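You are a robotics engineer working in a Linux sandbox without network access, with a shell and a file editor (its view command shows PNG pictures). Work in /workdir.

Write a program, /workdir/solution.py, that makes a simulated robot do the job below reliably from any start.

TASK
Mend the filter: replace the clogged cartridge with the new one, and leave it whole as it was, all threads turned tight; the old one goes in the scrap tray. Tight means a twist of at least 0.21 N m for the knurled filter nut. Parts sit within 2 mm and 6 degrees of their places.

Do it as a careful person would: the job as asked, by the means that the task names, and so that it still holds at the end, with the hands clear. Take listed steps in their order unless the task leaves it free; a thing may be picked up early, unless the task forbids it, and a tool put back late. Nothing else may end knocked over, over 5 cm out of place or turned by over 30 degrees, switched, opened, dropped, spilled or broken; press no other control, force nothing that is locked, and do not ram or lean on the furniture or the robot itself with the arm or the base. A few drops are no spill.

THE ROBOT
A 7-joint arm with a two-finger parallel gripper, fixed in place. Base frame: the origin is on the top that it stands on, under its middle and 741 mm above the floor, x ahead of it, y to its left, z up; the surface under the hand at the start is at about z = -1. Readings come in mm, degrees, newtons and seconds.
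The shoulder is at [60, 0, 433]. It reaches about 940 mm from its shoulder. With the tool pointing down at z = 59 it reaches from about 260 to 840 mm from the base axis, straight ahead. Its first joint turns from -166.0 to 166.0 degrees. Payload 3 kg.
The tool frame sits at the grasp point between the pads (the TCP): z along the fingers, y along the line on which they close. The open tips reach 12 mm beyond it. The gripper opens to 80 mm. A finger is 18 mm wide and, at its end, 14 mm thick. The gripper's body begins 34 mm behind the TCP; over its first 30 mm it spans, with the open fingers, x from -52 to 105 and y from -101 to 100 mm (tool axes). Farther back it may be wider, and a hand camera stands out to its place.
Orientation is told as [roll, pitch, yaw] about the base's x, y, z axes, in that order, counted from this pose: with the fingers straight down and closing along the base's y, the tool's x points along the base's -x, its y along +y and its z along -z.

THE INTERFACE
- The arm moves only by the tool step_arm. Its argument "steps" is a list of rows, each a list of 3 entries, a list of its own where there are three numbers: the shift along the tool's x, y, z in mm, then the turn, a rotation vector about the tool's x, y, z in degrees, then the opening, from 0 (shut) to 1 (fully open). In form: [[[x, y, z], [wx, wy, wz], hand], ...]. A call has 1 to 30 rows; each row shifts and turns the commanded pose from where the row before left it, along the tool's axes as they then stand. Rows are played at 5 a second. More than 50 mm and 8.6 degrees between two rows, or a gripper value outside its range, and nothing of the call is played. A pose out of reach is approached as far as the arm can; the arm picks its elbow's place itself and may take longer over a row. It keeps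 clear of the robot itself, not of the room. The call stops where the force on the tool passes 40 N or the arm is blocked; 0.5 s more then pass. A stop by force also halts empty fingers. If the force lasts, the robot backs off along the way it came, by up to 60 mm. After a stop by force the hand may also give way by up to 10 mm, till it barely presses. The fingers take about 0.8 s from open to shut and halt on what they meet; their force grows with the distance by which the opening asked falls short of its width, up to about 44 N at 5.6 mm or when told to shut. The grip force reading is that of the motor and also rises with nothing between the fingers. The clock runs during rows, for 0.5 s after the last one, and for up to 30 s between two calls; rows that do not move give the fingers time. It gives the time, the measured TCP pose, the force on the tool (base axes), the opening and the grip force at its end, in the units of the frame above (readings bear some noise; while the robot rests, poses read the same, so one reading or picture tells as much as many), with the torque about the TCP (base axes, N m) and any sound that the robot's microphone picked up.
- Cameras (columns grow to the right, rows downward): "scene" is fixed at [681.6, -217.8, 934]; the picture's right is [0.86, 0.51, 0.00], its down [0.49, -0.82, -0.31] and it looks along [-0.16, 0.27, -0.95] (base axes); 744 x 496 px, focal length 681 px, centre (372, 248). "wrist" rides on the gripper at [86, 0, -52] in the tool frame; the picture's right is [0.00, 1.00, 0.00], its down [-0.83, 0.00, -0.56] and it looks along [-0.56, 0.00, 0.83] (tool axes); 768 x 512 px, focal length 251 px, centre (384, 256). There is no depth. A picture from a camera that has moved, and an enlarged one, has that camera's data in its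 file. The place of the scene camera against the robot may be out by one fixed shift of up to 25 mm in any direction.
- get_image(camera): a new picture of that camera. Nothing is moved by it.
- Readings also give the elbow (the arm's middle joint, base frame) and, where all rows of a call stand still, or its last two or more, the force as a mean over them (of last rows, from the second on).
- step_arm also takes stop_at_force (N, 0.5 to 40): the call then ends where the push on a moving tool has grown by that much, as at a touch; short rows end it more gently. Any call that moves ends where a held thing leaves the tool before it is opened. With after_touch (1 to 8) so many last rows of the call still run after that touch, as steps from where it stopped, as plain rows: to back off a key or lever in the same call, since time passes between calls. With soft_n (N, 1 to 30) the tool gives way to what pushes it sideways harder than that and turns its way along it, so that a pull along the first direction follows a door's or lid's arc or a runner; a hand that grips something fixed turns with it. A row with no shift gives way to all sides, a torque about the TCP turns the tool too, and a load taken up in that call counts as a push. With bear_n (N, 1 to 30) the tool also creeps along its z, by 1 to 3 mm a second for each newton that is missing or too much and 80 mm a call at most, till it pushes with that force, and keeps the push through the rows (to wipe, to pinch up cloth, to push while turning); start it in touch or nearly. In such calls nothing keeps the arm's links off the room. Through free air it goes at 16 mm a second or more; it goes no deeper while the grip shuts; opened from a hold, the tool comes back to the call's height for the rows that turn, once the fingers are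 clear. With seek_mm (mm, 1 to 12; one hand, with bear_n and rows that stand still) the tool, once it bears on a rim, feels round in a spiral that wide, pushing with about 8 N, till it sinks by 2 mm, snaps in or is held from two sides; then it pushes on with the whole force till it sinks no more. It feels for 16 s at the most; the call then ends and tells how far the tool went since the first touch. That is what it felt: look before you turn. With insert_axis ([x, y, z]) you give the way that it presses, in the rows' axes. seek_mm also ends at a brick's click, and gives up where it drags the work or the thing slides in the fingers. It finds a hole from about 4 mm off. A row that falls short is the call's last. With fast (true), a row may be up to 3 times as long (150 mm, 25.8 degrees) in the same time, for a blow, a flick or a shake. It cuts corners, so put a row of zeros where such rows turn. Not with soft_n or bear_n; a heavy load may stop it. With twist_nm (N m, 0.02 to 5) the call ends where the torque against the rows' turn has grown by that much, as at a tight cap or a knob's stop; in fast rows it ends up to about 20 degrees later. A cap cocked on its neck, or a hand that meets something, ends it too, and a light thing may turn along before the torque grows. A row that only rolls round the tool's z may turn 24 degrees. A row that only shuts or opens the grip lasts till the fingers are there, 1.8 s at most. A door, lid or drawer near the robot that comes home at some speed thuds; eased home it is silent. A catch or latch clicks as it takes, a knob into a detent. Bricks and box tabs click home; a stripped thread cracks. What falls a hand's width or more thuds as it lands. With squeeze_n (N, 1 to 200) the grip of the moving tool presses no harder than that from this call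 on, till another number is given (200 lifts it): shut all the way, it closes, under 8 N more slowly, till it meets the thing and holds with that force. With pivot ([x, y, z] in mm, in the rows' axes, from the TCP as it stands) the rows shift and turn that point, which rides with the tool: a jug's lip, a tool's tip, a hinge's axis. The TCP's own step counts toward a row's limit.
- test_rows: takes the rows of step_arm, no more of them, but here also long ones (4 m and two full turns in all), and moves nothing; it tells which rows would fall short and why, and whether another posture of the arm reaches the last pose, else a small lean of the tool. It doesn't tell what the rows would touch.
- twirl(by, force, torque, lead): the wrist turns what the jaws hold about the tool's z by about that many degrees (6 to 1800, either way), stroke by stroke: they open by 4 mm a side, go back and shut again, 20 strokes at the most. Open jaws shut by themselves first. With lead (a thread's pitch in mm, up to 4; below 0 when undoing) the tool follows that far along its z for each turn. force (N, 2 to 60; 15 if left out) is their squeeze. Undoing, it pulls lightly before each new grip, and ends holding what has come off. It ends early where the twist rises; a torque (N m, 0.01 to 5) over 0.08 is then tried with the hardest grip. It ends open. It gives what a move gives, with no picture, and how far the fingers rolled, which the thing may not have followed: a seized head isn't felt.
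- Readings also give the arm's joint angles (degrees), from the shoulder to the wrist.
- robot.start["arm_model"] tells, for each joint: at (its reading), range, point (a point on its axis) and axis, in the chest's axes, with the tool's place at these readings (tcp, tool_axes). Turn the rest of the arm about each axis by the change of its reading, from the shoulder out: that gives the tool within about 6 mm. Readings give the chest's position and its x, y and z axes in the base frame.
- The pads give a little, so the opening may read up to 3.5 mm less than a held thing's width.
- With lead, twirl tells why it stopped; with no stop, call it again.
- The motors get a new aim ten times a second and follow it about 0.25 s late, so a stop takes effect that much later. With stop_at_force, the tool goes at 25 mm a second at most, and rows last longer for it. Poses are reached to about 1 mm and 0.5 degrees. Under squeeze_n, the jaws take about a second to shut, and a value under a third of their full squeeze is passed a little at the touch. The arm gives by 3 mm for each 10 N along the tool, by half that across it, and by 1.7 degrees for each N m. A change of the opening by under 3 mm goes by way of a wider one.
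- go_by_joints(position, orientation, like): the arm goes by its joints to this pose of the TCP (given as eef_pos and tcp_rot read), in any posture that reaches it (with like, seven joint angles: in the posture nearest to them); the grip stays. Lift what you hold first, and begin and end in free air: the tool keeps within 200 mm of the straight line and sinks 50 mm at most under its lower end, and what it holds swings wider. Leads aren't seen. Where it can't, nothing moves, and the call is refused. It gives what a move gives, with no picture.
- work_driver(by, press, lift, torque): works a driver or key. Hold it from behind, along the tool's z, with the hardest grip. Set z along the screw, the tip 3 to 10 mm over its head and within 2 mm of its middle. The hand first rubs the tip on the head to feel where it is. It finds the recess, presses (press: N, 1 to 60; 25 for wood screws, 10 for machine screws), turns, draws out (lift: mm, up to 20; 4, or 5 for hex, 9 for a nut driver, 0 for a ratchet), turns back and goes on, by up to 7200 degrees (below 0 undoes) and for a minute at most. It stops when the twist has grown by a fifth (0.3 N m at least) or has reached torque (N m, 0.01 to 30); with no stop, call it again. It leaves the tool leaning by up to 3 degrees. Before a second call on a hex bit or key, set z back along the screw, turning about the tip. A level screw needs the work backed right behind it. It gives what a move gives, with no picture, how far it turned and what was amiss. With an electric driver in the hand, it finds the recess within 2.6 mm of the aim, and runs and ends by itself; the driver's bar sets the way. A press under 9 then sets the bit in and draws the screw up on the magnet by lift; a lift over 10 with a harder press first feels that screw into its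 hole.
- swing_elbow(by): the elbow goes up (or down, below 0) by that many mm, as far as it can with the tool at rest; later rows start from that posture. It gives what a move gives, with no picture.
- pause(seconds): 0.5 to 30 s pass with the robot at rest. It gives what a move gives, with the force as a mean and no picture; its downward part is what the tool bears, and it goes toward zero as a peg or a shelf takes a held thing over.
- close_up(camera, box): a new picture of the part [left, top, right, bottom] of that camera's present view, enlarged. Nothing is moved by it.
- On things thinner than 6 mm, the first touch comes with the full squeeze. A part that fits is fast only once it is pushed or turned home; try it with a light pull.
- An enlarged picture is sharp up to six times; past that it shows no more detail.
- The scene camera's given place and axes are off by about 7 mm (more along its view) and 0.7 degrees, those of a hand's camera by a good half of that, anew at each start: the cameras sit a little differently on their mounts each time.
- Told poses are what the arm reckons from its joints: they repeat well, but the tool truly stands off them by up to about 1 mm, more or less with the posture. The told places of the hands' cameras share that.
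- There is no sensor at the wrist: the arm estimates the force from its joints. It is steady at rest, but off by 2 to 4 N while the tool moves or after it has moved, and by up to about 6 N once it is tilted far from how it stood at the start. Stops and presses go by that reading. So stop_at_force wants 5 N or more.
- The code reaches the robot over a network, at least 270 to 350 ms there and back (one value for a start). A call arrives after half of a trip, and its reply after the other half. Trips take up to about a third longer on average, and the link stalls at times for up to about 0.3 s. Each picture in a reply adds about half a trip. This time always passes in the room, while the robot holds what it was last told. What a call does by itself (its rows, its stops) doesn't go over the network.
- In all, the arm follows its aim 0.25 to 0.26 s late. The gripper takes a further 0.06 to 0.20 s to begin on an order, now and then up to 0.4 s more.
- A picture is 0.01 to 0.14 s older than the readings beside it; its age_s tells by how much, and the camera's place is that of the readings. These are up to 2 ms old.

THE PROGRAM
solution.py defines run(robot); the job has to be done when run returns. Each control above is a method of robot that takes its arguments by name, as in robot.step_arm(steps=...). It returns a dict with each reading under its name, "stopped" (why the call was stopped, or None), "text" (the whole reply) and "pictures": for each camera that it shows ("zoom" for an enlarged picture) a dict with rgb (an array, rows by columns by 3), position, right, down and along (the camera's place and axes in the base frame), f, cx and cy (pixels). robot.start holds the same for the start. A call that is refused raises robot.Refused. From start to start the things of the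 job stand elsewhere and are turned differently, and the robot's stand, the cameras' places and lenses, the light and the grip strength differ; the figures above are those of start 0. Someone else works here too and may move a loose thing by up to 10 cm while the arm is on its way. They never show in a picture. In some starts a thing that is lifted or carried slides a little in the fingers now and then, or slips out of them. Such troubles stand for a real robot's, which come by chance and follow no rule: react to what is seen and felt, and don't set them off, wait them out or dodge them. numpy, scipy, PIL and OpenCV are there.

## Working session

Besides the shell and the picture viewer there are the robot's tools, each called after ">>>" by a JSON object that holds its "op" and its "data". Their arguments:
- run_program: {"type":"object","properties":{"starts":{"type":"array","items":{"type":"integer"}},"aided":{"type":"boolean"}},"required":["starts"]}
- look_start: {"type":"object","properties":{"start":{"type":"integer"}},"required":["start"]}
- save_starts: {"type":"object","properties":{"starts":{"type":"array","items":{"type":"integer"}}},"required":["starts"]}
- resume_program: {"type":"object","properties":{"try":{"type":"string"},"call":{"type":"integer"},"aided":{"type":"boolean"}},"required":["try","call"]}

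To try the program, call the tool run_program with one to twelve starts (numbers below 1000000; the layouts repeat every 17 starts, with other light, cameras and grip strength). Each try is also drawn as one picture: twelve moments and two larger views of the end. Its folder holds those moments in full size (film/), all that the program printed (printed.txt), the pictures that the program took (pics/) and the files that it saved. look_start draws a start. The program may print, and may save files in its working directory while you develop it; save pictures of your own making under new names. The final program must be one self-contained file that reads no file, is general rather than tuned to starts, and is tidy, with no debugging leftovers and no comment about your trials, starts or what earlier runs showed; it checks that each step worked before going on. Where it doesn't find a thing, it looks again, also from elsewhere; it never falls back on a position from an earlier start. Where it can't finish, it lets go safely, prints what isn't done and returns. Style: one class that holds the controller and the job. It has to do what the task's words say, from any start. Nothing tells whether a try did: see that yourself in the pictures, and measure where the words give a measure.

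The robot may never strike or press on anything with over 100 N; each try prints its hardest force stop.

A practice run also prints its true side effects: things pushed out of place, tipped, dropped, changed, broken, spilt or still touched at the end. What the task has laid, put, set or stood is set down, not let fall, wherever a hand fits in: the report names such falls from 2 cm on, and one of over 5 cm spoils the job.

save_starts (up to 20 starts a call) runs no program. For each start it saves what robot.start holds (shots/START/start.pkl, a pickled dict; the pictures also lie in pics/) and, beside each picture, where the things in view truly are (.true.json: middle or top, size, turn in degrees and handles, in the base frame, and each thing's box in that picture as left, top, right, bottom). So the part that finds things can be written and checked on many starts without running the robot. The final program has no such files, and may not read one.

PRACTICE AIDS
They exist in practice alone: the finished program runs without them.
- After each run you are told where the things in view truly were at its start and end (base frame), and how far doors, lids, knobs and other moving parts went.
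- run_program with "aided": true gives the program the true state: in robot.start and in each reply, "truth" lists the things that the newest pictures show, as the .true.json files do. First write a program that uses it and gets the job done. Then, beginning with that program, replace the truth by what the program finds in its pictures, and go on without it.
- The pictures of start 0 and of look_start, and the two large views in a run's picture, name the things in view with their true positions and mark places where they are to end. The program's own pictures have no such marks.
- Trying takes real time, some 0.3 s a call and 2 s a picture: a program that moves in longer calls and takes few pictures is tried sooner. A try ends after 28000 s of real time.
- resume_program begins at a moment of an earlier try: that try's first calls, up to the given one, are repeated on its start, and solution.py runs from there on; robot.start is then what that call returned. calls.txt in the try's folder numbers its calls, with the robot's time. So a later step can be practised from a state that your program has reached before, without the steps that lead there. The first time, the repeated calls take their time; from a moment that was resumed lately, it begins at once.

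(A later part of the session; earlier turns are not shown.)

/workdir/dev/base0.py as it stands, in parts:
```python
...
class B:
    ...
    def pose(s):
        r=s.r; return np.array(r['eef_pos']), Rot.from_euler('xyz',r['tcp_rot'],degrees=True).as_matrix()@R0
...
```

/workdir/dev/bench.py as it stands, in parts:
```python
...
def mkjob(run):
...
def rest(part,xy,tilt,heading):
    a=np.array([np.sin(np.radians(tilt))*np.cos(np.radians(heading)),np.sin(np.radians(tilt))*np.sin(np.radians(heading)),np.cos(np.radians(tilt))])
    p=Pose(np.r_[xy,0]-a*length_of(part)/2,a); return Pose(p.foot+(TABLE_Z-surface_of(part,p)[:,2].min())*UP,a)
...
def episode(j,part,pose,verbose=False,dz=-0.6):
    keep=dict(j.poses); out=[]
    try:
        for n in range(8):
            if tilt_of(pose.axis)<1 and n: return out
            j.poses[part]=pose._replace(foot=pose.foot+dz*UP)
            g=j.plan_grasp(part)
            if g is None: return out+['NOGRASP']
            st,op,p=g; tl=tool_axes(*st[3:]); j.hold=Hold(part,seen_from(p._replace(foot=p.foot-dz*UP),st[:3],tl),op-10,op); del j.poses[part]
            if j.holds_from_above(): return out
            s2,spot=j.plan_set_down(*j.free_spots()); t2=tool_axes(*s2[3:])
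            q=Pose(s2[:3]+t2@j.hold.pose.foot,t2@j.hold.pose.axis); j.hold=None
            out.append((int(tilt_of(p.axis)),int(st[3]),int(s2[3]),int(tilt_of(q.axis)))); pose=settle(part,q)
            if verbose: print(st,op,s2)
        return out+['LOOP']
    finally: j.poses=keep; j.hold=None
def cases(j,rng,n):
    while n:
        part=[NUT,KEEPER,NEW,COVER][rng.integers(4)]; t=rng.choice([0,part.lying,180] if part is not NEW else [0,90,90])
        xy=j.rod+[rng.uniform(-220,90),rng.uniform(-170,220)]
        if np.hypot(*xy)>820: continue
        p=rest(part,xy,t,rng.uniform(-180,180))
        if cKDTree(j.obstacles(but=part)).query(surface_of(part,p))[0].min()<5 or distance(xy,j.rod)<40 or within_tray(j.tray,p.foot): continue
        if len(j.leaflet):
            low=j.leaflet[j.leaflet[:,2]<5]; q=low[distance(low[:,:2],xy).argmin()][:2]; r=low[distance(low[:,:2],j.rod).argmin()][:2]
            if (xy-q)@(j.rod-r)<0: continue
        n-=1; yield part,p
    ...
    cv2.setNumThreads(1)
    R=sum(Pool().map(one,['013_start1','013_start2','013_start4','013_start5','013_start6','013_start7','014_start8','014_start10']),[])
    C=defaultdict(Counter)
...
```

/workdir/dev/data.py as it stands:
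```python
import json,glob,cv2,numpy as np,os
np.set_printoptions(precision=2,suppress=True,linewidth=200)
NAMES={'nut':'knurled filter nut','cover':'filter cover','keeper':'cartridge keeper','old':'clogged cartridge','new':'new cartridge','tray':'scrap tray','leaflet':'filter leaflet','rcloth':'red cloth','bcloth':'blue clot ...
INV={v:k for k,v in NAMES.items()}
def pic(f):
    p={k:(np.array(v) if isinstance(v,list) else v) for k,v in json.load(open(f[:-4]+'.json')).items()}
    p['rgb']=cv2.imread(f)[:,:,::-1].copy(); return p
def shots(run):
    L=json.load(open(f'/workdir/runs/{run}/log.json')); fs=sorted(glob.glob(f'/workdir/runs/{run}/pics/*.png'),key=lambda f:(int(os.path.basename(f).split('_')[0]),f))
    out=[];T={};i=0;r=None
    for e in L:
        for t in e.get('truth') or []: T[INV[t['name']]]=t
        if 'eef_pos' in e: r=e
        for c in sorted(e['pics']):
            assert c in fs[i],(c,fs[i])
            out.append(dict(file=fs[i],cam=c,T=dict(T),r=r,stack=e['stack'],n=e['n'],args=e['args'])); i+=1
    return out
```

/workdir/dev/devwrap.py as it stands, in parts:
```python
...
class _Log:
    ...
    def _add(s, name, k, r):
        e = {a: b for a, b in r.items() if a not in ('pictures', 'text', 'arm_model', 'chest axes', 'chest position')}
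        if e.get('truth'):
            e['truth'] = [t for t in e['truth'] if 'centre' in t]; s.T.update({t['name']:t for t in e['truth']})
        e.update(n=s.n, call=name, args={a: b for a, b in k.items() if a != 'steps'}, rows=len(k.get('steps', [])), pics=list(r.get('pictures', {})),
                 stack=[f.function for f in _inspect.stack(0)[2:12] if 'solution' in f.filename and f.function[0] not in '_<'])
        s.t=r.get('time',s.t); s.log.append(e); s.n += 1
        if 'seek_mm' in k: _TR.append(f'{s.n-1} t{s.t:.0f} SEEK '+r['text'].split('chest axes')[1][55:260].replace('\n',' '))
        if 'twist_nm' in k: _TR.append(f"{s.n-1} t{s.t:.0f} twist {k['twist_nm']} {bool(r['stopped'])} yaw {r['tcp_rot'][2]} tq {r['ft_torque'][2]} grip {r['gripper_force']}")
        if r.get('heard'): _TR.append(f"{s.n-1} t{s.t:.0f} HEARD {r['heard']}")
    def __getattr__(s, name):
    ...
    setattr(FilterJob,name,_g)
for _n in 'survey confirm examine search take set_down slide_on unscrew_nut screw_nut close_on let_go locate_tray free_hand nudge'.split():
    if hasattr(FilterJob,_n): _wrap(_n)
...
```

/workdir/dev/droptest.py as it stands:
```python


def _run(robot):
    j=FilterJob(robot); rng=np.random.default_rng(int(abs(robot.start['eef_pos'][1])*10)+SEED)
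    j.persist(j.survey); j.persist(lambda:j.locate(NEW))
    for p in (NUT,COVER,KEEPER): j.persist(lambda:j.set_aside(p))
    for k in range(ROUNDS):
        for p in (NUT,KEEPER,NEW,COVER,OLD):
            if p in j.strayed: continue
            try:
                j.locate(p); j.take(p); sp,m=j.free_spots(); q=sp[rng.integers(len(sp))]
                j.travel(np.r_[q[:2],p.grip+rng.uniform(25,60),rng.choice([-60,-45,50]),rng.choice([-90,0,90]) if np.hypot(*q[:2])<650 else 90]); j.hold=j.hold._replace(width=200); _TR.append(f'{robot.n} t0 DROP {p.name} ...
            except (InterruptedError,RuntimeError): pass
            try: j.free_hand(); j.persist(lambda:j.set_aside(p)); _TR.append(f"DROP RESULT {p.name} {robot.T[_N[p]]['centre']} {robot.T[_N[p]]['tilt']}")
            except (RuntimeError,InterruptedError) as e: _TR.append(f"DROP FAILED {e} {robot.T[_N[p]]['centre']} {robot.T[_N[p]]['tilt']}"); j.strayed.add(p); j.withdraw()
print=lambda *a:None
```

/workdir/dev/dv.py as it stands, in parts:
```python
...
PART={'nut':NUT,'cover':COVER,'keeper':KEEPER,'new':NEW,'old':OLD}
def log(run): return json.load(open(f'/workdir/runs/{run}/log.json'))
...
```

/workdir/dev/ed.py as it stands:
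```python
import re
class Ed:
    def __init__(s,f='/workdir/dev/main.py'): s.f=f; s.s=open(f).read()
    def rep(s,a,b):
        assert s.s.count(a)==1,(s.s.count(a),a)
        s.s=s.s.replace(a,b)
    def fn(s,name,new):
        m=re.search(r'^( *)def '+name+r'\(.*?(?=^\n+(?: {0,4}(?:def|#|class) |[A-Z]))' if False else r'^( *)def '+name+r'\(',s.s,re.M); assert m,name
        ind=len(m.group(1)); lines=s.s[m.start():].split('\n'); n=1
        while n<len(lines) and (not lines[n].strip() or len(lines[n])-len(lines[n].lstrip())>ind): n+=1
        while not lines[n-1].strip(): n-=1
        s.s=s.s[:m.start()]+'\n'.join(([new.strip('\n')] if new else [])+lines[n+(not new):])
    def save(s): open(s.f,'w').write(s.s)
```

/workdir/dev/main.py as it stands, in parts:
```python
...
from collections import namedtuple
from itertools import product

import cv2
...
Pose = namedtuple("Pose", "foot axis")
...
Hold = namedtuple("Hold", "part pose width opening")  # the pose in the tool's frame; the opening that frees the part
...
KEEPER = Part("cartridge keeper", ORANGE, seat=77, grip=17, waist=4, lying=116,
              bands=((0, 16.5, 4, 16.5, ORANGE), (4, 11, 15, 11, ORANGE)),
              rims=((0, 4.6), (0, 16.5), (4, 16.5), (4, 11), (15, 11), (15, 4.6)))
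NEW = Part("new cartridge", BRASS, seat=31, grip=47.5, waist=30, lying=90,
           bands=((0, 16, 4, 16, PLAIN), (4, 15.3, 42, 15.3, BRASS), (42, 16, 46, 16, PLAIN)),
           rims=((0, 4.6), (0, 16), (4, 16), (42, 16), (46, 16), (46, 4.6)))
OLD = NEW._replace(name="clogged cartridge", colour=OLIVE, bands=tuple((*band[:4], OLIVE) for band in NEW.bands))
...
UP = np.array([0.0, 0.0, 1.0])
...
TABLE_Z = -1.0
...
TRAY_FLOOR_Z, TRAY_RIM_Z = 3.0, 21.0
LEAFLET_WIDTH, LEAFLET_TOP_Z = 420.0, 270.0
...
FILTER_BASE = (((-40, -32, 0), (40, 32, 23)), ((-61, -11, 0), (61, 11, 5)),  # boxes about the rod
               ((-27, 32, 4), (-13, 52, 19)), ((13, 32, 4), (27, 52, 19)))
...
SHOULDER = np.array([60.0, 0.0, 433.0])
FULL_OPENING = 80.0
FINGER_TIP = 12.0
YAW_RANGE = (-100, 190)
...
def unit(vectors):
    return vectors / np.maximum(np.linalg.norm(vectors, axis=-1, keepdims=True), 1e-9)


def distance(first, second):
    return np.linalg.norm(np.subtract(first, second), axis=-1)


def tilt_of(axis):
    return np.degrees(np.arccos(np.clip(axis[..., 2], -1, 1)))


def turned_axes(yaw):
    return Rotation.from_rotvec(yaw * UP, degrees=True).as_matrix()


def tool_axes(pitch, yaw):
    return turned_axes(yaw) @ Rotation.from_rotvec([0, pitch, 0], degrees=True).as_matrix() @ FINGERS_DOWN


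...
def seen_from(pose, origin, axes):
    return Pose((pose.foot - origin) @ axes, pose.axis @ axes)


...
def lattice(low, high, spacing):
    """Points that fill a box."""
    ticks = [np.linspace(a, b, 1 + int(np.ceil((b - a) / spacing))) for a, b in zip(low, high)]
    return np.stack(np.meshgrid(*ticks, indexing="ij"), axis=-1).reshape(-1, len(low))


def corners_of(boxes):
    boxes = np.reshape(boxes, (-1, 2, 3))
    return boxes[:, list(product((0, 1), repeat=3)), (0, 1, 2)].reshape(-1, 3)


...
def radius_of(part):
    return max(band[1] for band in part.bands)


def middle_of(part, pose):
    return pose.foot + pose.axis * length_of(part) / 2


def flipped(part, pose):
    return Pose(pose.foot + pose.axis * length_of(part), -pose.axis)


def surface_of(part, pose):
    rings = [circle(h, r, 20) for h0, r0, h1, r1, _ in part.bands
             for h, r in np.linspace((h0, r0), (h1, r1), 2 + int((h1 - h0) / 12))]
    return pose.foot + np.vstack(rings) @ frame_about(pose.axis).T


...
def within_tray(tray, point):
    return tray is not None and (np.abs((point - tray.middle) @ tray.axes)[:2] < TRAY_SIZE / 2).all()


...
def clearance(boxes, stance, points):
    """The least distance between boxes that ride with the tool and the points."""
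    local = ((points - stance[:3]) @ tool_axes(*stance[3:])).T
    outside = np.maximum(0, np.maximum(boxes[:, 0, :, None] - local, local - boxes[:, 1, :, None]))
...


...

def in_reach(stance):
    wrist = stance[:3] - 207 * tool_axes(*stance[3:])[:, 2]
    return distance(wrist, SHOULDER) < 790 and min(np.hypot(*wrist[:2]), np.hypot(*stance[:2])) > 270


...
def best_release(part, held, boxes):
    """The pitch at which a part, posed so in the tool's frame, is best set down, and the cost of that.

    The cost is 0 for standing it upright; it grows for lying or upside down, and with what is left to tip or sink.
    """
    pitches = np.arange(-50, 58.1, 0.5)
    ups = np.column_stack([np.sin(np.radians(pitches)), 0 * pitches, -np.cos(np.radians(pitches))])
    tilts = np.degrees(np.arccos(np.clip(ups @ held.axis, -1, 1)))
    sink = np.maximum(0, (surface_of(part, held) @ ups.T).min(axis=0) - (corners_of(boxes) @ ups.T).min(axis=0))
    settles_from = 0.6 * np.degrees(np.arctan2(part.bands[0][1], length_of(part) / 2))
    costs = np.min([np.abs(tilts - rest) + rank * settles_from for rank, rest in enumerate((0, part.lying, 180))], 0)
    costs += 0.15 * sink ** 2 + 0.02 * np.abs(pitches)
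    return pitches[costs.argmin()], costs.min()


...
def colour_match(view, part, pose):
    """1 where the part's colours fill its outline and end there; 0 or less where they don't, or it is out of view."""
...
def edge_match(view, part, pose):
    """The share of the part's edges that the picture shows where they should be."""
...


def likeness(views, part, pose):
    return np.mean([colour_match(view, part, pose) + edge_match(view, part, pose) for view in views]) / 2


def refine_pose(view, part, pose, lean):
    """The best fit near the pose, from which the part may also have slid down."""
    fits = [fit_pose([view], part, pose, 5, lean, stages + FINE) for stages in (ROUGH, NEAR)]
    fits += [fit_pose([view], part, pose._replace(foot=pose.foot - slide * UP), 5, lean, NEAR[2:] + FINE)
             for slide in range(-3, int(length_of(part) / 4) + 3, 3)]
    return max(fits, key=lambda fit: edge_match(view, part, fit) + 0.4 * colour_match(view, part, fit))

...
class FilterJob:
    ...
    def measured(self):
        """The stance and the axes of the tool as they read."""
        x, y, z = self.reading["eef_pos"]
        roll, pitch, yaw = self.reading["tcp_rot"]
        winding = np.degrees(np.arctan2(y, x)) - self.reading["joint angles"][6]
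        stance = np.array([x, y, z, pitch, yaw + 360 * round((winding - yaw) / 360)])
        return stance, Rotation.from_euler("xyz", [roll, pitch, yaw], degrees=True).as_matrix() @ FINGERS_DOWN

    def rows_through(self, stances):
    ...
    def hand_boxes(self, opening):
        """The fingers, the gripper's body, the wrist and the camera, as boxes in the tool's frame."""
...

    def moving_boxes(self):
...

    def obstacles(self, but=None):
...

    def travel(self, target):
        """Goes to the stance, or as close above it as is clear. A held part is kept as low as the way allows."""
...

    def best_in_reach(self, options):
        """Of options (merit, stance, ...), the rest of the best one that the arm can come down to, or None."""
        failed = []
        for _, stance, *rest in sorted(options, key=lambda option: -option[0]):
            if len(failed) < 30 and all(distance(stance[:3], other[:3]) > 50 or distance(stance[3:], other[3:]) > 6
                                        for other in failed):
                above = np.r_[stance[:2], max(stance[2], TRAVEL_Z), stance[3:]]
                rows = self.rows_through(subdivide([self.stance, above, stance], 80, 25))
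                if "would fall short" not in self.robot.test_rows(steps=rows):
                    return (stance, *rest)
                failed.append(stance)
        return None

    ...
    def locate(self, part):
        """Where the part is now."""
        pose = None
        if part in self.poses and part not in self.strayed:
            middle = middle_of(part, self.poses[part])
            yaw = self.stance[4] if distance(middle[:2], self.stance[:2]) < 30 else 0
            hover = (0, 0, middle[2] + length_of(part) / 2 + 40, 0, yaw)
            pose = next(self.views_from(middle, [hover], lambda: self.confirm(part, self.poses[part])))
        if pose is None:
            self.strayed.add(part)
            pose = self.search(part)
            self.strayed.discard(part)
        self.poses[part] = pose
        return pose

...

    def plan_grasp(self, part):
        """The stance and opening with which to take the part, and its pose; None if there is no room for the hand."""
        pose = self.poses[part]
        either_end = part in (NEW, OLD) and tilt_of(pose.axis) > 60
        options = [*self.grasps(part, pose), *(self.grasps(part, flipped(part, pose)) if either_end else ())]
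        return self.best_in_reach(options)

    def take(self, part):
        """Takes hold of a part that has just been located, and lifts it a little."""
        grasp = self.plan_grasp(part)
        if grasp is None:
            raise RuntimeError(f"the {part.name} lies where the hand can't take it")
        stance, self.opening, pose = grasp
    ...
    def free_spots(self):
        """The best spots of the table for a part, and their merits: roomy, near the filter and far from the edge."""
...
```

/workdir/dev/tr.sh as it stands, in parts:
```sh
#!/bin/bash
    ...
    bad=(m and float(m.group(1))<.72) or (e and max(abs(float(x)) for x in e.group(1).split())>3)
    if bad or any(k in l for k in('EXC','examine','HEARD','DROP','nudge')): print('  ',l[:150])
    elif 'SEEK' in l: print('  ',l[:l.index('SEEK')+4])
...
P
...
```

```bash
cd /workdir/dev && python3 - <<'E'
from dv import *
seen=set()
for run in ('014_start8','014_start10','013_start4'):
  for e in log(run):
    if 'joint angles' in e and abs(e['tcp_rot'][1])>20:
        x,y,z=e['eef_pos']; k=(run,round(e['tcp_rot'][1]/10),round(e['tcp_rot'][2]/15),round(x/40))
        if k in seen: continue
        seen.add(k); print(run[-2:],e['n'],'r %.0f z %.0f pitch %.0f relyaw %.0f'%(np.hypot(x,y),z,e['tcp_rot'][1],e['tcp_rot'][2]-np.degrees(np.arctan2(y,x))),np.round(e['joint angles']).astype(int))
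E
```

```text
t8 169 r 661 z 109 pitch 50 relyaw 82 [ 35  52 -17  96 -37  61 -41]
t8 196 r 734 z 190 pitch -60 relyaw 82 [-56  84  68  94 -17  49 -94]
t8 220 r 650 z 34 pitch 34 relyaw 52 [  1  62  17  86 -43  69 -18]
t8 240 r 649 z 49 pitch -35 relyaw -38 [ 50  61 -29 120  31 -14  37]
t8 248 r 601 z 28 pitch 56 relyaw -9 [  7  77   1  57   6 102   6]
t8 276 r 661 z 151 pitch -60 relyaw 83 [-69  89  68 108 -29  45 -90]
t8 299 r 525 z 49 pitch -35 relyaw 67 [ -39   62   24  108 -142  -23   46]
t8 300 r 525 z 21 pitch -35 relyaw 67 [ -39   66   23  105 -142  -22   43]
t8 407 r 528 z 18 pitch -20 relyaw -24 [ -40   55   36  128 -124   33  119]
t8 431 r 576 z 110 pitch 45 relyaw -48 [-64  57  40 102  -8  69  43]
t8 432 r 577 z 45 pitch 50 relyaw -73 [-70  65  39 105   2  53  49]
t8 440 r 558 z 60 pitch -40 relyaw 17 [  32   53  -43  133  148   46 -132]
t8 458 r 632 z 111 pitch 50 relyaw 4 [ 21  76 -43  61  32 107 -20]
t8 497 r 589 z 56 pitch 40 relyaw 69 [ 66  83 -59 107  44  56 -79]
t8 506 r 594 z 88 pitch -50 relyaw -28 [ 75  81 -54 119 163  12 -72]
10 155 r 644 z 46 pitch -25 relyaw 14 [  7  51   8 123  -5 -18 -14]
10 162 r 580 z 42 pitch 50 relyaw -113 [  3  48  12 119  87  40  19]
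10 179 r 573 z 44 pitch -30 relyaw -21 [ 36  51  -2 132  31 -32   5]
10 187 r 530 z 28 pitch 56 relyaw -83 [  7  52   3 114  60  60  17]
10 215 r 618 z 69 pitch -52 relyaw -12 [ -50   70   52  128 -164   56  119]
10 266 r 632 z 197 pitch -60 relyaw -109 [ 81  67 -57  95   2  75 118]
10 621 r 637 z 122 pitch 50 relyaw -14 [ 161  -81 -124   61  -37  108   33]
10 665 r 629 z 47 pitch -30 relyaw 39 [ 138  -77 -131  113 -105   18   17]
10 673 r 681 z 58 pitch 58 relyaw -56 [ 138  -94 -124   52  -20   94   53]
```

```bash
cd /workdir/dev && python3 - <<'E'
from dv import *
for run in ('013_start1','013_start2','013_start5','013_start6','013_start7'):
    J=np.array([e['joint angles'] for e in log(run) if 'joint angles' in e]); print(run,J.min(0).round(),J.max(0).round())
from ed import Ed
e=Ed()
e.fn('in_reach','''
def wrist_of(stance):
    return stance[:3] - WRIST_TO_TCP * tool_axes(*stance[3:])[:, 2]


def strain_of(stance):
    """About how far a leaning tool points outward past the forearm, which bends the wrist backward."""
    wrist = wrist_of(stance)[:2]
    outward = np.degrees(np.arcsin((stance[:2] - wrist) @ unit(wrist) / WRIST_TO_TCP))
    return max(0, outward + 0.3 * abs(stance[3]) - max(0, np.hypot(*wrist) - 460) / 9)
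''')
e.rep("FULL_OPENING = 80.0\n","WRIST_TO_TCP = 207.0\nFULL_OPENING = 80.0\n")
e.rep("    def best_in_reach(self, options):",'''    def in_reach(self, stance):
        """Whether the arm is likely to get to the stance, with its forearm clear of the leaflet."""
        wrist = wrist_of(stance)
        return (distance(wrist, SHOULDER) < 790 and min(np.hypot(*wrist[:2]), np.hypot(*stance[:2])) > 270
                and strain_of(stance) < 25 and (distance(self.leaflet, wrist) > 60 + 1.5 * abs(stance[3])).all())

    def untwist(self):
        """Brings the arm back into its first posture if its upper arm or forearm has turned over."""
        home = self.robot.start
        if np.abs(self.reading["joint angles"])[[2, 4]].max() > 100:
            position = [*home["eef_pos"][:2], LEAFLET_TOP_Z + 130]
            with suppress(InterruptedError):
                self.travel(np.r_[position, 0, self.stance[4]])
            with suppress(self.robot.Refused):
                self.reading = self.robot.go_by_joints(position=position, orientation=[0, 0, 0],
                                                       like=home["joint angles"])
                self.stance, self.axes = self.measured()

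    def best_in_reach(self, options):''')
e.rep("from itertools import product\n","from contextlib import suppress\nfrom itertools import product\n")
e.rep('''- self.reading["joint angles"][6]
''','''- self.reading["joint angles"][6]
        if abs(self.reading["joint angles"][4]) > 100:
            winding -= self.reading["joint angles"][4]
''')
e.rep('''        """Where the part is now."""
''','''        """Where the part is now."""
        self.untwist()
''')
e.fn('likeness','''
def likeness(views, part, pose):
    """How well the two best views show the part in this pose (at most 1); another may be blocked."""
    scores = []
    for view in views:
        edges = edge_match(view, part, pose)
        end_on = part is NEW and abs(unit(middle_of(part, pose) - view.eye) @ pose.axis) > 0.93
        scores.append(edges if end_on else (edges + colour_match(view, part, pose)) / 2)
    return np.mean(sorted(scores)[-2:])
''')
e.fn('grasps','''
    def grasps(self, part, pose, rough):
        """The ways to take the part that keep the hand clear, each with its merit for standing the part upright.

        Rough ones meet it askew or near its edge, and do for getting it out of a corner.
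        """
        tilt, heading = tilt_of(pose.axis), heading_of(pose.axis)
        spacing = 15 if rough or not 12 < tilt < 168 else 90 if 55 < tilt < 125 else 180
        yaws = np.arange(-360, 361, spacing) + (heading if 12 < tilt < 168 else 0)
        surface, points = surface_of(part, pose), self.obstacles(but=part)
        points = points[distance(points, pose.foot) < 380]
        waist = part.waist if tilt < 135 else min(part.waist, 14)
        lowest_allowed = 1.5 + (TRAY_FLOOR_Z if within_tray(self.tray, pose.foot) else TABLE_Z)
        if tilt < 12:
            waist, lowest_allowed = part.grip - 5, pose.foot[2] + part.grip - FINGER_TIP
        raises = (0, 6) if rough else (0,)
        pitches = range(-40, 56, 10 if rough else 5)
        for yaw, pitch, play, raised in product(yaws[yaws == np.clip(yaws, *YAW_RANGE)], pitches, (16, 6), raises):
            tool = tool_axes(pitch, yaw)
            sides = np.percentile(surface @ tool[:, 1], [0, 100])
            opening = min(sides[1] - sides[0] + play, FULL_OPENING)
            boxes = self.hand_boxes(opening)
            tcp = pose.foot + waist * pose.axis - (3 + raised) * tool[:, 2]
            tcp += (sides.mean() - tcp @ tool[:, 1]) * tool[:, 1]
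            diagonal = tool @ [np.clip(pitch / 25, -1, 1), 0, -1]  # from the pad's lowest point to its middle
            off_centre = max(0, lowest_allowed - tcp[2] - (corners_of(boxes) @ tool[2]).min()) / diagonal[2]
            stance = np.r_[tcp + off_centre * diagonal, pitch, yaw]
            if off_centre < 7.5 and clearance(boxes, stance, surface) > 1 and self.in_reach(stance):
                room = clearance(boxes, stance, points)
                if room > 1.5:
                    _, cost = best_release(part, seen_from(pose, stance[:3], tool), boxes)
                    merit = 15 * (tilt < 12 and pitch == 0) + min(room, 12) + play / 3 - cost - off_centre / 2
                    merit -= 0.03 * abs(pitch) + 0.02 * abs(yaw) + 0.5 * strain_of(stance) + raised
                    yield merit - 10 * abs(np.sin(np.radians(2 * (yaw - heading)))) * rough, stance, opening, pose
''')
e.fn('plan_grasp','''
    def plan_grasp(self, part):
        """The stance and opening with which to take the part, and its pose; None if there is no room for the hand."""
        poses = [self.poses[part]]
        if part in (NEW, OLD) and tilt_of(poses[0].axis) > 60:
            poses.append(flipped(part, poses[0]))
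        for rough in (False, True):
            best = self.best_in_reach([grasp for pose in poses for grasp in self.grasps(part, pose, rough)])
            if best:
                return best
        return None
''')
e.rep("def turned_axes(yaw):",'''def heading_of(axis):
    return np.degrees(np.arctan2(axis[1], axis[0]))


def turned_axes(yaw):''')
e.fn('plan_set_down','''
    def room_to_right(self, part, spot, axis, points):
        """How much room the leaning hand would have to take a part that lies on the spot by its top end."""
        stance = np.r_[spot + radius_of(part) * UP + 10 * axis, 55, heading_of(axis)]
        if abs(stance[4] - heading_of(spot)) > 75 or not self.in_reach(stance):
            return 0
        return clearance(self.hand_boxes(2 * radius_of(part) + 16), stance, points)

    def plan_set_down(self, spots, merits):
        """The stance in which the held part touches the best of the spots, and that spot."""
        part, held = self.hold.part, self.hold.pose
        boxes = np.array([*self.hand_boxes(self.hold.opening), self.moving_boxes()[-1]])
        pitch, _ = best_release(part, held, boxes[:-1])
        points, options = self.obstacles(), []
        for yaw in range(-90, 181, 30):
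            tool = tool_axes(pitch, yaw)
            axis = tool @ held.axis
            contact = np.r_[tool[:2] @ middle_of(part, held), (surface_of(part, held) @ tool[2]).min()]
            for spot, merit in zip(spots, merits):
                stance = np.r_[spot - contact, pitch, yaw]
                room = clearance(boxes, stance, points) if self.in_reach(stance) else 0
                if room > 4:
                    if part is not OLD and 50 < tilt_of(axis) < 150:
                        merit += min(self.room_to_right(part, spot, axis, points), 30)
                    options.append((merit + min(room, 20) - 0.06 * abs(yaw) - strain_of(stance), stance, spot))
        best = self.best_in_reach(options)
        if best is None:
            raise RuntimeError(f"there is no room to set the {part.name} down")
        return best
''')
e.save()
E
cat > bfail.py <<'E'
import pickle,main
R=pickle.load(open('/workdir/dev/bench.pkl','rb'))
for r in [r for r in R if r[5] and isinstance(r[5][-1],str)][:16]: print(r[:5],r[5][:2],r[5][-3:] if len(r[5])>2 else '')
E
time OMP_NUM_THREADS=1 python3 bench.py 25; python3 bfail.py
```

```text
013_start1 [ -59.  -22.  -25.   83.  -61.    0. -156.] [ 29.  60.  31. 168.  33.  46.  92.]
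013_start2 [ -35.  -22.  -61.   84.  -31.    3. -165.] [ 49.  67.  26. 155.  68.  49.  70.]
013_start5 [ -28.   -9.  -22.   83.  -33.    8. -156.] [ 25.  58.  29. 143.  25.  53.  96.]
013_start6 [ -15.  -10.  -46.   62.  -27.    4. -162.] [ 53.  77.  23. 150.  68.  52.  87.]
013_start7 [ -47.   -9.  -19.   78.  -49.    4. -151.] [ 19.  67.  42. 146.  25.  46.  92.]
('cartridge keeper', 0) {0: 6, 1: 1}
('cartridge keeper', 116) {2: 17, 1: 8, 'LOOP': 1, 'NOGRASP': 1}
('cartridge keeper', 180) {2: 6, 3: 6, 'NOGRASP': 1, 'LOOP': 1}
('filter cover', 0) {0: 17, 1: 1}
('filter cover', 90) {2: 2, 1: 1}
('filter cover', 180) {2: 16, 3: 2}
('filter nut', 0) {0: 9, 1: 1}
('filter nut', 90) {1: 12, 2: 11, 3: 1}
('filter nut', 180) {2: 4, 5: 1, 3: 7}
('new cartridge', 0) {0: 26, 1: 6}
('new cartridge', 90) {2: 18, 1: 16, 3: 1}
('013_start6', 'cartridge keeper', 180, array([597., 118.]), 5) ['NOGRASP'] 
('014_start10', 'cartridge keeper', 116, array([785., -24.]), 76) [(116, 0, 0, 116), (116, 0, 0, 116)] [(116, 0, 0, 116), (116, 0, 0, 116), 'LOOP']
('014_start10', 'cartridge keeper', 116, array([754., 151.]), 7) ['NOGRASP'] 
('014_start10', 'cartridge keeper', 180, array([648., 119.]), 5) [(180, -15, 49, 116), (116, 0, 0, 116)] [(116, 0, 0, 116), (116, 0, 0, 116), 'LOOP']
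real	1m54.675s
user	3m30.947s
sys	0m0.580s
```

```bash
cd /workdir/dev && python3 - <<'E'
from bench import *
R=pickle.load(open('bench.pkl','rb'))
r=[r for r in R if r[5] and r[5][-1]=='LOOP'][0]
j=mkjob(r[0]); t=time.time(); print(episode(j,KEEPER,r[6],True),time.time()-t); print(j.rod,{k:t['centre'] for k,t in j.T.items()},len(j.spots))
j.hold=Hold(KEEPER,Pose(np.zeros(3),np.array([1.,0,0])),30,40)
print(j.free_spots()[0][::6,:2].round().T)
p=rest(KEEPER,[560,30],116,0); j.hold=None
t=time.time()
for g in sorted(j.grasps(KEEPER,p._replace(foot=p.foot-.6*UP),False),key=lambda g:-g[0])[:6]: print(g[:3])
print(time.time()-t); t=time.time(); print(len(list(j.grasps(KEEPER,p,True))),time.time()-t)
p=rest(KEEPER,[560,30],0,0);t=time.time(); print(len(list(j.grasps(KEEPER,p,False))),time.time()-t)
E
```

```text
[787.67 -25.3   16.07   0.   -18.49] 48.651194245908755 [549.19 117.48  16.23   0.     0.  ]
[549.19 117.48  16.23   0.     0.  ] 49.0 [549.19 117.48  16.23   0.     0.  ]
[549.19 117.48  16.23   0.     0.  ] 49.0 [549.19 117.48  16.23   0.     0.  ]
[549.19 117.48  16.23   0.     0.  ] 49.0 [549.19 117.48  16.23   0.     0.  ]
[549.19 117.48  16.23   0.     0.  ] 49.0 [549.19 117.48  16.23   0.     0.  ]
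[549.19 117.48  16.23   0.     0.  ] 49.0 [549.19 117.48  16.23   0.     0.  ]
[549.19 117.48  16.23   0.     0.  ] 49.0 [549.19 117.48  16.23   0.     0.  ]
[549.19 117.48  16.23   0.     0.  ] 49.0 [549.19 117.48  16.23   0.     0.  ]
[(116, 0, 0, 116), (116, 0, 0, 116), (116, 0, 0, 116), (116, 0, 0, 116), (116, 0, 0, 116), (116, 0, 0, 116), (116, 0, 0, 116), (116, 0, 0, 116), 'LOOP'] 5.587513446807861
[710.05  89.48] {'new': [698.0, 197.0, 22.0], 'cover': [710.0, 89.0, 61.0], 'nut': [710.0, 89.0, 106.0], 'tray': [534.0, -60.0, 10.0], 'rcloth': [341.0, 3.0, 16.0], 'bcloth': [341.0, 178.0, 15.0], 'leaflet': [709.0, 425.0, 131.0]} 1231
[[546. 546. 570. 558. 558. 534. 558. 558. 546. 534.]
 [117. 141. 177. 177. 189. 129. 201. 213. 213. 213.]]
(np.float64(-23.80029379841676), array([558.79,  30.  ,  16.23,   0.  , -90.  ]), np.float64(41.53711723118715))
(np.float64(-23.80029379841676), array([558.79,  30.  ,  16.23,   0.  ,  90.  ]), np.float64(41.53711723118715))
(np.float64(-24.02688825490214), array([558.79,  30.26,  16.22,  -5.  , -90.  ]), np.float64(41.53711723118715))
(np.float64(-24.02688825490214), array([558.79,  29.74,  16.22,   5.  , -90.  ]), np.float64(41.53711723118715))
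(np.float64(-24.02688825490214), array([558.79,  29.74,  16.22,  -5.  ,  90.  ]), np.float64(41.53711723118715))
(np.float64(-24.02688825490214), array([558.79,  30.26,  16.22,   5.  ,  90.  ]), np.float64(41.53711723118715))
0.1252453327178955
320 0.5848424434661865
299 0.5936319828033447
```

```bash
cd /workdir/dev && sed -i 's/costs += 0.15 \* sink \*\* 2/costs += 0.04 * sink ** 2/' main.py && time OMP_NUM_THREADS=1 python3 bench.py 50; python3 bfail.py; python3 - <<'E'
import sys; sys.path.insert(0,'/workdir/dev')
import pickle,main
R=pickle.load(open('/workdir/dev/bench.pkl','rb'))
for r in [r for r in R if len(r[5])>2+(r[2]==180) and not isinstance(r[5][-1],str)][:8]: print(r[:5],r[5])
for k in (('cartridge keeper',116),('filter nut',90),('filter nut',180),('new cartridge',90),('filter cover',180)):
    for r in [r for r in R if r[1:3]==k][:3]: print(k,r[5])
E
```

```text
('cartridge keeper', 0) {0: 23, 1: 4, 'NOGRASP': 1}
('cartridge keeper', 116) {2: 35, 1: 15, 3: 1, 'LOOP': 1, 'NOGRASP': 1}
('cartridge keeper', 180) {2: 11, 3: 14, 4: 3, 5: 2, 'NOGRASP': 1, 'LOOP': 1}
('filter cover', 0) {0: 28, 1: 5}
('filter cover', 90) {1: 3, 2: 2}
('filter cover', 180) {2: 26, 3: 4}
('filter nut', 0) {0: 26, 1: 1}
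('filter nut', 90) {1: 18, 2: 18, 3: 1}
('filter nut', 180) {2: 13, 4: 1, 5: 5, 3: 10}
('new cartridge', 0) {0: 43, 1: 10}
('new cartridge', 90) {2: 30, 1: 43}
('013_start6', 'cartridge keeper', 180, array([597., 118.]), 5) ['NOGRASP'] 
('014_start10', 'cartridge keeper', 116, array([785., -24.]), 76) [(116, 0, 0, 116), (116, 0, 0, 116)] [(116, 0, 0, 116), (116, 0, 0, 116), 'LOOP']
('014_start10', 'cartridge keeper', 116, array([754., 151.]), 7) ['NOGRASP'] 
('014_start10', 'cartridge keeper', 180, array([648., 119.]), 5) [(180, -15, 49, 116), (116, 0, 0, 116)] [(116, 0, 0, 116), (116, 0, 0, 116), 'LOOP']
('014_start10', 'cartridge keeper', 0, array([753., 156.]), 5) ['NOGRASP'] 
('013_start2', 'filter nut', 90, array([650.,  52.]), 17) [(90, 20, 20, 90), (90, 0, 0, 90), (90, 55, -35, 0)]
('013_start2', 'filter nut', 180, array([688.,  21.]), 32) [(180, 0, 0, 180), (180, -10, 58, 111), (180, 55, -35, 90), (90, 40, -36, 14)]
('013_start4', 'filter nut', 180, array([476.,  59.]), 8) [(180, -20, 58, 101), (90, 50, 50, 90), (90, 25, 25, 90), (90, 0, 0, 90), (90, 55, -34, 1)]
('013_start4', 'cartridge keeper', 180, array([525.,  32.]), 8) [(180, -25, 39, 116), (116, 20, 20, 116), (116, 0, 0, 116), (116, -35, 58, 22)]
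('013_start4', 'cartridge keeper', 180, array([519., -27.]), 30) [(180, -5, 58, 117), (116, 40, 40, 116), (116, 20, 20, 116), (116, 0, 0, 116), (116, -35, 58, 22)]
('013_start4', 'cartridge keeper', 180, array([ 697., -114.]), 102) [(180, -10, 54, 116), (116, 25, 25, 116), (116, 0, 0, 116), (116, -35, 58, 22)]
('013_start4', 'filter nut', 180, array([457.,   7.]), 6) [(180, -25, 58, 97), (90, 50, 50, 90), (90, 25, 25, 90), (90, 0, 0, 90), (90, 55, -34, 1)]
('013_start4', 'cartridge keeper', 180, array([ 523., -129.]), 17) [(180, -15, 49, 115), (116, 25, 25, 116), (116, 0, 0, 116), (116, -35, 58, 22)]
('cartridge keeper', 116) [(116, 20, 20, 116), (116, -35, 58, 23)]
('cartridge keeper', 116) [(116, -35, 58, 22)]
('cartridge keeper', 116) [(116, -15, -12, 115), (116, -35, 58, 22)]
('filter nut', 90) [(90, -30, 58, 2)]
('filter nut', 90) [(90, -20, 58, 12)]
('filter nut', 90) [(90, 15, 0, 90), (90, 55, -33, 1)]
('filter nut', 180) [(180, -30, 58, 92), (90, -30, 58, 2)]
('filter nut', 180) [(180, -30, 58, 92), (90, -30, 58, 2)]
('filter nut', 180) [(180, 55, -35, 90), (90, 50, -34, 6)]
('new cartridge', 90) [(90, 25, 0, 90), (90, 50, -40, 0)]
('new cartridge', 90) [(90, -30, 58, 2)]
('new cartridge', 90) [(90, 0, 0, 90), (90, 50, -40, 0)]
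('filter cover', 180) [(180, 55, -35, 90), (90, 40, -50, 0)]
('filter cover', 180) [(180, 55, -35, 90), (90, 40, -50, 0)]
('filter cover', 180) [(180, -35, 55, 90), (90, -35, 55, 0)]
real	3m51.093s
user	7m19.245s
sys	0m0.529s
```

```bash
cd /workdir/dev && python3 - <<'E'
from bench import *
j=mkjob('014_start10')
p=rest(KEEPER,[549,117],116,0); p=p._replace(foot=p.foot-.6*UP)
for g in j.grasps(KEEPER,p,False):
    st=g[1]
    if g[2]>45 and (st[4]==0 and st[3]>30 or st[4]==180 and st[3]<-20): print(round(g[0],1),st,best_release(KEEPER,seen_from(p,st[:3],tool_axes(*st[3:])),j.hand_boxes(g[2])))
print(j.hand_boxes(40)[-2:],j.mount)
for pit in range(-50,-19,5): print(pit,(corners_of(j.hand_boxes(40))@tool_axes(pit,0)[2]).min().round(1),end='; ')
E
```

```text
-23.8 [547.56 117.    15.78  35.     0.  ] (np.float64(35.0), np.float64(40.033627131750094))
[[[  72.28  -16.91  -80.94]
  [  98.28   19.09  -40.94]]

 [[   0.    -22.   -115.  ]
  [ 116.28   23.09  -60.94]]] [ 0.59  0.48  0.88 -0.5   0.23  0.34]
-50 -49.9; -45 -40.5; -40 -31.8; -35 -22.8; -30 -15.1; -25 -14.9; -20 -14.5; 
```

```bash
cd /workdir/dev && python3 - <<'E'
from ed import Ed
e=Ed()
e.fn('free_spots','''
    def free_spots(self):
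        """Good spots of the table for a part, and their merits: roomy, near the filter and far from the edge."""
        room, _ = cKDTree(self.obstacles()[:, :2]).query(self.spots[:, :2])
        away = np.hypot(*self.spots[:, :2].T)
        merits = (np.minimum(room, 60) / 2 + np.minimum(self.edge_distances, 880 - away).clip(0, 200) / 10
                  - distance(self.spots[:, :2], self.rod) / 20 - np.abs(away - away.clip(380, 770)))
        best = []
        for index in np.argsort(-merits):
            if len(best) < 50 and (distance(self.spots[best], self.spots[index]) > 30).all():
                best.append(index)
        return self.spots[best], merits[best]
''')
e.fn('room_to_right','''
    def room_to_right(self, part, spot, axis, points):
        """How much room the leaning hand would have to take a part that lies on the spot by its top end."""
        rooms = [0]
        for pitch, turn in ((55, 0), (-30, 180), (-30, -180)):
            stance = np.r_[spot + (radius_of(part) + 3) * UP, pitch, heading_of(axis) + turn]
            if YAW_RANGE[0] + 15 < stance[4] < YAW_RANGE[1] - 15 and self.in_reach(stance):
                room = clearance(self.hand_boxes(2 * radius_of(part) + 16), stance, points)
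                rooms.append(min(room, 15) - strain_of(stance))
        return max(rooms)
''')
e.rep("merit += min(self.room_to_right(part, spot, axis, points), 30)","merit += 3 * self.room_to_right(part, spot, axis, points)")
e.save()
E
time OMP_NUM_THREADS=1 python3 bench.py 50; python3 bfail.py
```

```text
('cartridge keeper', 0) {0: 23, 1: 4, 'NOGRASP': 1}
('cartridge keeper', 116) {2: 37, 1: 15, 'NOGRASP': 1}
('cartridge keeper', 180) {2: 31, 'NOGRASP': 1}
('filter cover', 0) {0: 28, 1: 5}
('filter cover', 90) {1: 3, 2: 2}
('filter cover', 180) {2: 30}
('filter nut', 0) {0: 26, 1: 1}
('filter nut', 90) {1: 18, 2: 19}
('filter nut', 180) {2: 22, 3: 7}
('new cartridge', 0) {0: 43, 1: 10}
('new cartridge', 90) {2: 30, 1: 43}
('013_start6', 'cartridge keeper', 180, array([597., 118.]), 5) ['NOGRASP'] 
('014_start10', 'cartridge keeper', 116, array([754., 151.]), 7) ['NOGRASP'] 
('014_start10', 'cartridge keeper', 0, array([753., 156.]), 5) ['NOGRASP'] 
real	3m5.414s
user	6m0.607s
sys	0m0.438s
```

```bash
cd /workdir/dev && python3 - <<'E'
s=open('bench.py').read()
s=s.replace("if cKDTree(j.obstacles(but=part)).query(surface_of(part,p))[0].min()<5 or","if not GAP[0]<tree[part].query(surface_of(part,p))[0].min()<GAP[1] or inside(j,part,p) or")
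s=s.replace("def cases(j,rng,n):\n","""import os
from scipy.spatial import Delaunay
GAP=eval(os.environ.get('GAP','5,999'))
def inside(j,part,p):
    S=surface_of(part,p)
    if (Delaunay(S).find_simplex(j.obstacles(but=part))>=0).any(): return True
    n=0
    for b in FILTER_BASE:
        k=len(lattice(*b,10)); 
        if (Delaunay(j.base[n:n+k]).find_simplex(S)>=0).any(): return True
        n+=k
def cases(j,rng,n):
    tree={p:cKDTree(j.obstacles(but=p)) for p in PART.values()}
""")
open('bench.py','w').write(s)
E
time GAP=0,5 OMP_NUM_THREADS=1 python3 bench.py 20; python3 bfail.py
```

```text
('cartridge keeper', 0) {0: 5, 1: 8, 'NOGRASP': 8}
('cartridge keeper', 116) {2: 17, 'NOGRASP': 4}
('cartridge keeper', 180) {2: 13, 'NOGRASP': 4}
('filter cover', 0) {0: 5, 1: 2}
('filter cover', 90) {1: 5, 2: 12, 'NOGRASP': 1}
('filter cover', 180) {2: 10, 3: 2}
('filter nut', 0) {0: 3, 'NOGRASP': 3, 1: 3}
('filter nut', 90) {2: 19, 1: 4, 'NOGRASP': 1}
('filter nut', 180) {2: 3}
('new cartridge', 0) {1: 2, 0: 5}
('new cartridge', 90) {2: 14, 1: 6, 'NOGRASP': 1}
('013_start1', 'cartridge keeper', 0, array([675., -10.]), 2) ['NOGRASP'] 
('013_start1', 'cartridge keeper', 0, array([696., 108.]), 4) ['NOGRASP'] 
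('013_start1', 'cartridge keeper', 180, array([715.,  84.]), 4) ['NOGRASP'] 
('013_start2', 'cartridge keeper', 0, array([ 624., -109.]), 2) ['NOGRASP'] 
('013_start2', 'cartridge keeper', 0, array([645.,   9.]), 4) ['NOGRASP'] 
('013_start4', 'cartridge keeper', 116, array([653., 101.]), 4) ['NOGRASP'] 
('013_start4', 'cartridge keeper', 180, array([547.,  69.]), 5) ['NOGRASP'] 
('013_start4', 'cartridge keeper', 0, array([624.,  -8.]), 2) ['NOGRASP'] 
('013_start4', 'filter nut', 0, array([678., 111.]), 4) ['NOGRASP'] 
('013_start4', 'cartridge keeper', 180, array([663.,  86.]), 4) ['NOGRASP'] 
('013_start4', 'filter nut', 0, array([654., 107.]), 3) ['NOGRASP'] 
('013_start5', 'filter cover', 90, array([708., 153.]), 4) ['NOGRASP'] 
('013_start5', 'new cartridge', 90, array([703., 138.]), 5) ['NOGRASP'] 
('013_start5', 'cartridge keeper', 116, array([712., 138.]), 4) ['NOGRASP'] 
('013_start5', 'cartridge keeper', 116, array([677., 151.]), 4) ['NOGRASP'] 
('013_start6', 'cartridge keeper', 180, array([713., 135.]), 5) ['NOGRASP'] 
real	1m33.099s
user	3m1.139s
sys	0m0.650s
```

```bash
cd /workdir/dev && sed -i "s/locate_tray free_hand nudge'/locate_tray free_hand drag_clear'/; s/        if r.get('heard')/        if name=='go_by_joints': _TR.append(f\"{s.n-1} t{s.t:.0f} EXC UNTWIST {r['joint angles']} {r['stopped']}\")\n        if r.get('heard')/" devwrap.py && sed -i "s/'DROP','nudge'/'DROP','drag_clear'/" tr.sh && sed -i 's/rng.choice(\[-60,-45,50\]),rng.choice(\[-90,0,90\]) if np.hypot(\*q\[:2\])<650 else 90/rng.choice([40,55,65]),rng.choice([-70,0,70]) if np.hypot(*q[:2])<620 else 80/; s/q=sp\[rng.integers(len(sp))\]/q=sp[rng.integers(12)]/' droptest.py && (cat main.py devwrap.py droptest.py; echo "SEED,ROUNDS=1,1") > ../solution.py
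```

```text
(no output)
```

>>> {"op": "run_program", "data": {"starts": [3,9,11], "aided": true}}

```text
start 3: the program ran to its end; ended at 795 s after 450 calls; force stops 0; side effects: wf old was dropped, not set down; picture: runs/015_start3/film.png
truly, at the start (base frame, mm): new cartridge middle [682.0, -107.0, 22.0], turned 48.0 degrees; filter cover middle [660.0, -11.0, 61.0], turned 0.0 degrees; knurled filter nut middle [660.0, -11.0, 106.0], turned 0.0 degrees; scrap tray top [526.0, -175.0, 3.0], turned 1.0 degrees; scrap tray middle [526.0, -175.0, 10.0], turned -179.0 degrees; red cloth middle [291.0, -97.0, 16.0], its own corners [[352.0, -107.0, -1.0], [280.0, -168.0, 1.0], [243.0, -73.0, -1.0], [242.0, -95.0, 59.0]], 20% lying open; blue cloth middle [291.0, 78.0, 15.0], its own corners [[288.0, 133.0, -1.0], [258.0, 89.0, -1.0], [294.0, -2.0, 1.0], [362.0, 84.0, 0.0]], 24% lying open
truly, at the end (base frame, mm): new cartridge middle [700.0, -162.0, 22.0], turned 101.0 degrees; cartridge keeper middle [492.0, 174.0, 6.0], turned 55.0 degrees; filter cover middle [496.0, -42.0, 36.0], turned -39.0 degrees; knurled filter nut middle [541.0, 58.0, 7.0], turned 29.0 degrees; clogged cartridge middle [514.0, 258.0, 22.0], turned -59.0 degrees; scrap tray top [526.0, -175.0, 3.0], turned 1.0 degrees; filter leaflet middle [749.0, 209.0, 131.0], turned -18.0 degrees; blue cloth middle [291.0, 78.0, 15.0], its own corners [[288.0, 133.0, -1.0], [258.0, 89.0, -1.0], [294.0, -2.0, 1.0], [362.0, 84.0, 0.0]], 24% lying open

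start 9: the program ran to its end; ended at 821 s after 458 calls; force stops 0; side effects: none; picture: runs/015_start9/film.png
truly, at the start (base frame, mm): new cartridge middle [556.0, 58.0, 22.0], turned 114.0 degrees; filter cover middle [610.0, -61.0, 61.0], turned 0.0 degrees; knurled filter nut middle [610.0, -61.0, 106.0], turned 0.0 degrees; scrap tray top [528.0, -182.0, 3.0], turned 145.0 degrees; filter leaflet middle [529.0, 232.0, 131.0], turned 4.0 degrees; blue cloth middle [241.0, 28.0, 15.0], its own corners [[238.0, 83.0, -1.0], [208.0, 39.0, -1.0], [244.0, -52.0, 1.0], [312.0, 34.0, 0.0]], 24% lying open
truly, at the end (base frame, mm): new cartridge middle [928.0, -279.0, 15.0], turned -62.0 degrees; cartridge keeper middle [712.0, -126.0, 6.0], turned -20.0 degrees; filter cover middle [750.0, 116.0, 36.0], turned -101.0 degrees; knurled filter nut middle [424.0, 39.0, 7.0], turned 69.0 degrees; clogged cartridge middle [639.0, -140.0, 22.0], turned 142.0 degrees; scrap tray top [528.0, -182.0, 3.0], turned 145.0 degrees; scrap tray middle [528.0, -182.0, 10.0], turned -35.0 degrees; filter leaflet middle [523.0, 258.0, 131.0], turned -2.0 degrees; red cloth middle [241.0, -147.0, 16.0], its own corners [[302.0, -157.0, -1.0], [230.0, -218.0, 1.0], [193.0, -123.0, -1.0], [191.0, -145.0, 59.0]], 20% lying open; blue cloth middle [241.0, 28.0, 15.0], its own corners [[238.0, 83.0, -1.0], [208.0, 39.0, -1.0], [244.0, -52.0, 1.0], [312.0, 34.0, 0.0]], 24% lying open

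start 11: the program ran to its end; ended at 880 s after 515 calls; force stops 0; side effects: wf keeper on the floor; picture: runs/015_start11/film.png
truly, at the start (base frame, mm): new cartridge middle [683.0, -100.0, 22.0], turned -22.0 degrees; filter cover middle [710.0, -11.0, 61.0], turned 0.0 degrees; knurled filter nut middle [710.0, -11.0, 106.0], turned 0.0 degrees; scrap tray top [565.0, -38.0, 3.0], turned -42.0 degrees; red cloth middle [341.0, -98.0, 16.0], its own corners [[402.0, -107.0, -1.0], [330.0, -169.0, 1.0], [293.0, -73.0, -1.0], [291.0, -95.0, 59.0]], 20% lying open
truly, at the end (base frame, mm): new cartridge middle [690.0, -151.0, 22.0], turned -47.0 degrees; filter cover middle [546.0, -199.0, 36.0], turned 83.0 degrees; knurled filter nut middle [629.0, -199.0, 7.0], turned -131.0 degrees; clogged cartridge middle [629.0, 134.0, 22.0], turned -34.0 degrees; scrap tray top [565.0, -38.0, 3.0], turned -42.0 degrees; filter leaflet middle [591.0, 288.0, 131.0], turned 7.0 degrees; scrap tray middle [565.0, -38.0, 10.0], turned 138.0 degrees; blue cloth middle [341.0, 78.0, 15.0], its own corners [[338.0, 133.0, -1.0], [308.0, 89.0, -1.0], [344.0, -2.0, 1.0], [412.0, 84.0, 0.0]], 24% lying open; red cloth middle [341.0, -97.0, 16.0], its own corners [[402.0, -108.0, -1.0], [330.0, -169.0, 1.0], [293.0, -73.0, -1.0], [291.0, -94.0, 58.0]], 20% lying open
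```

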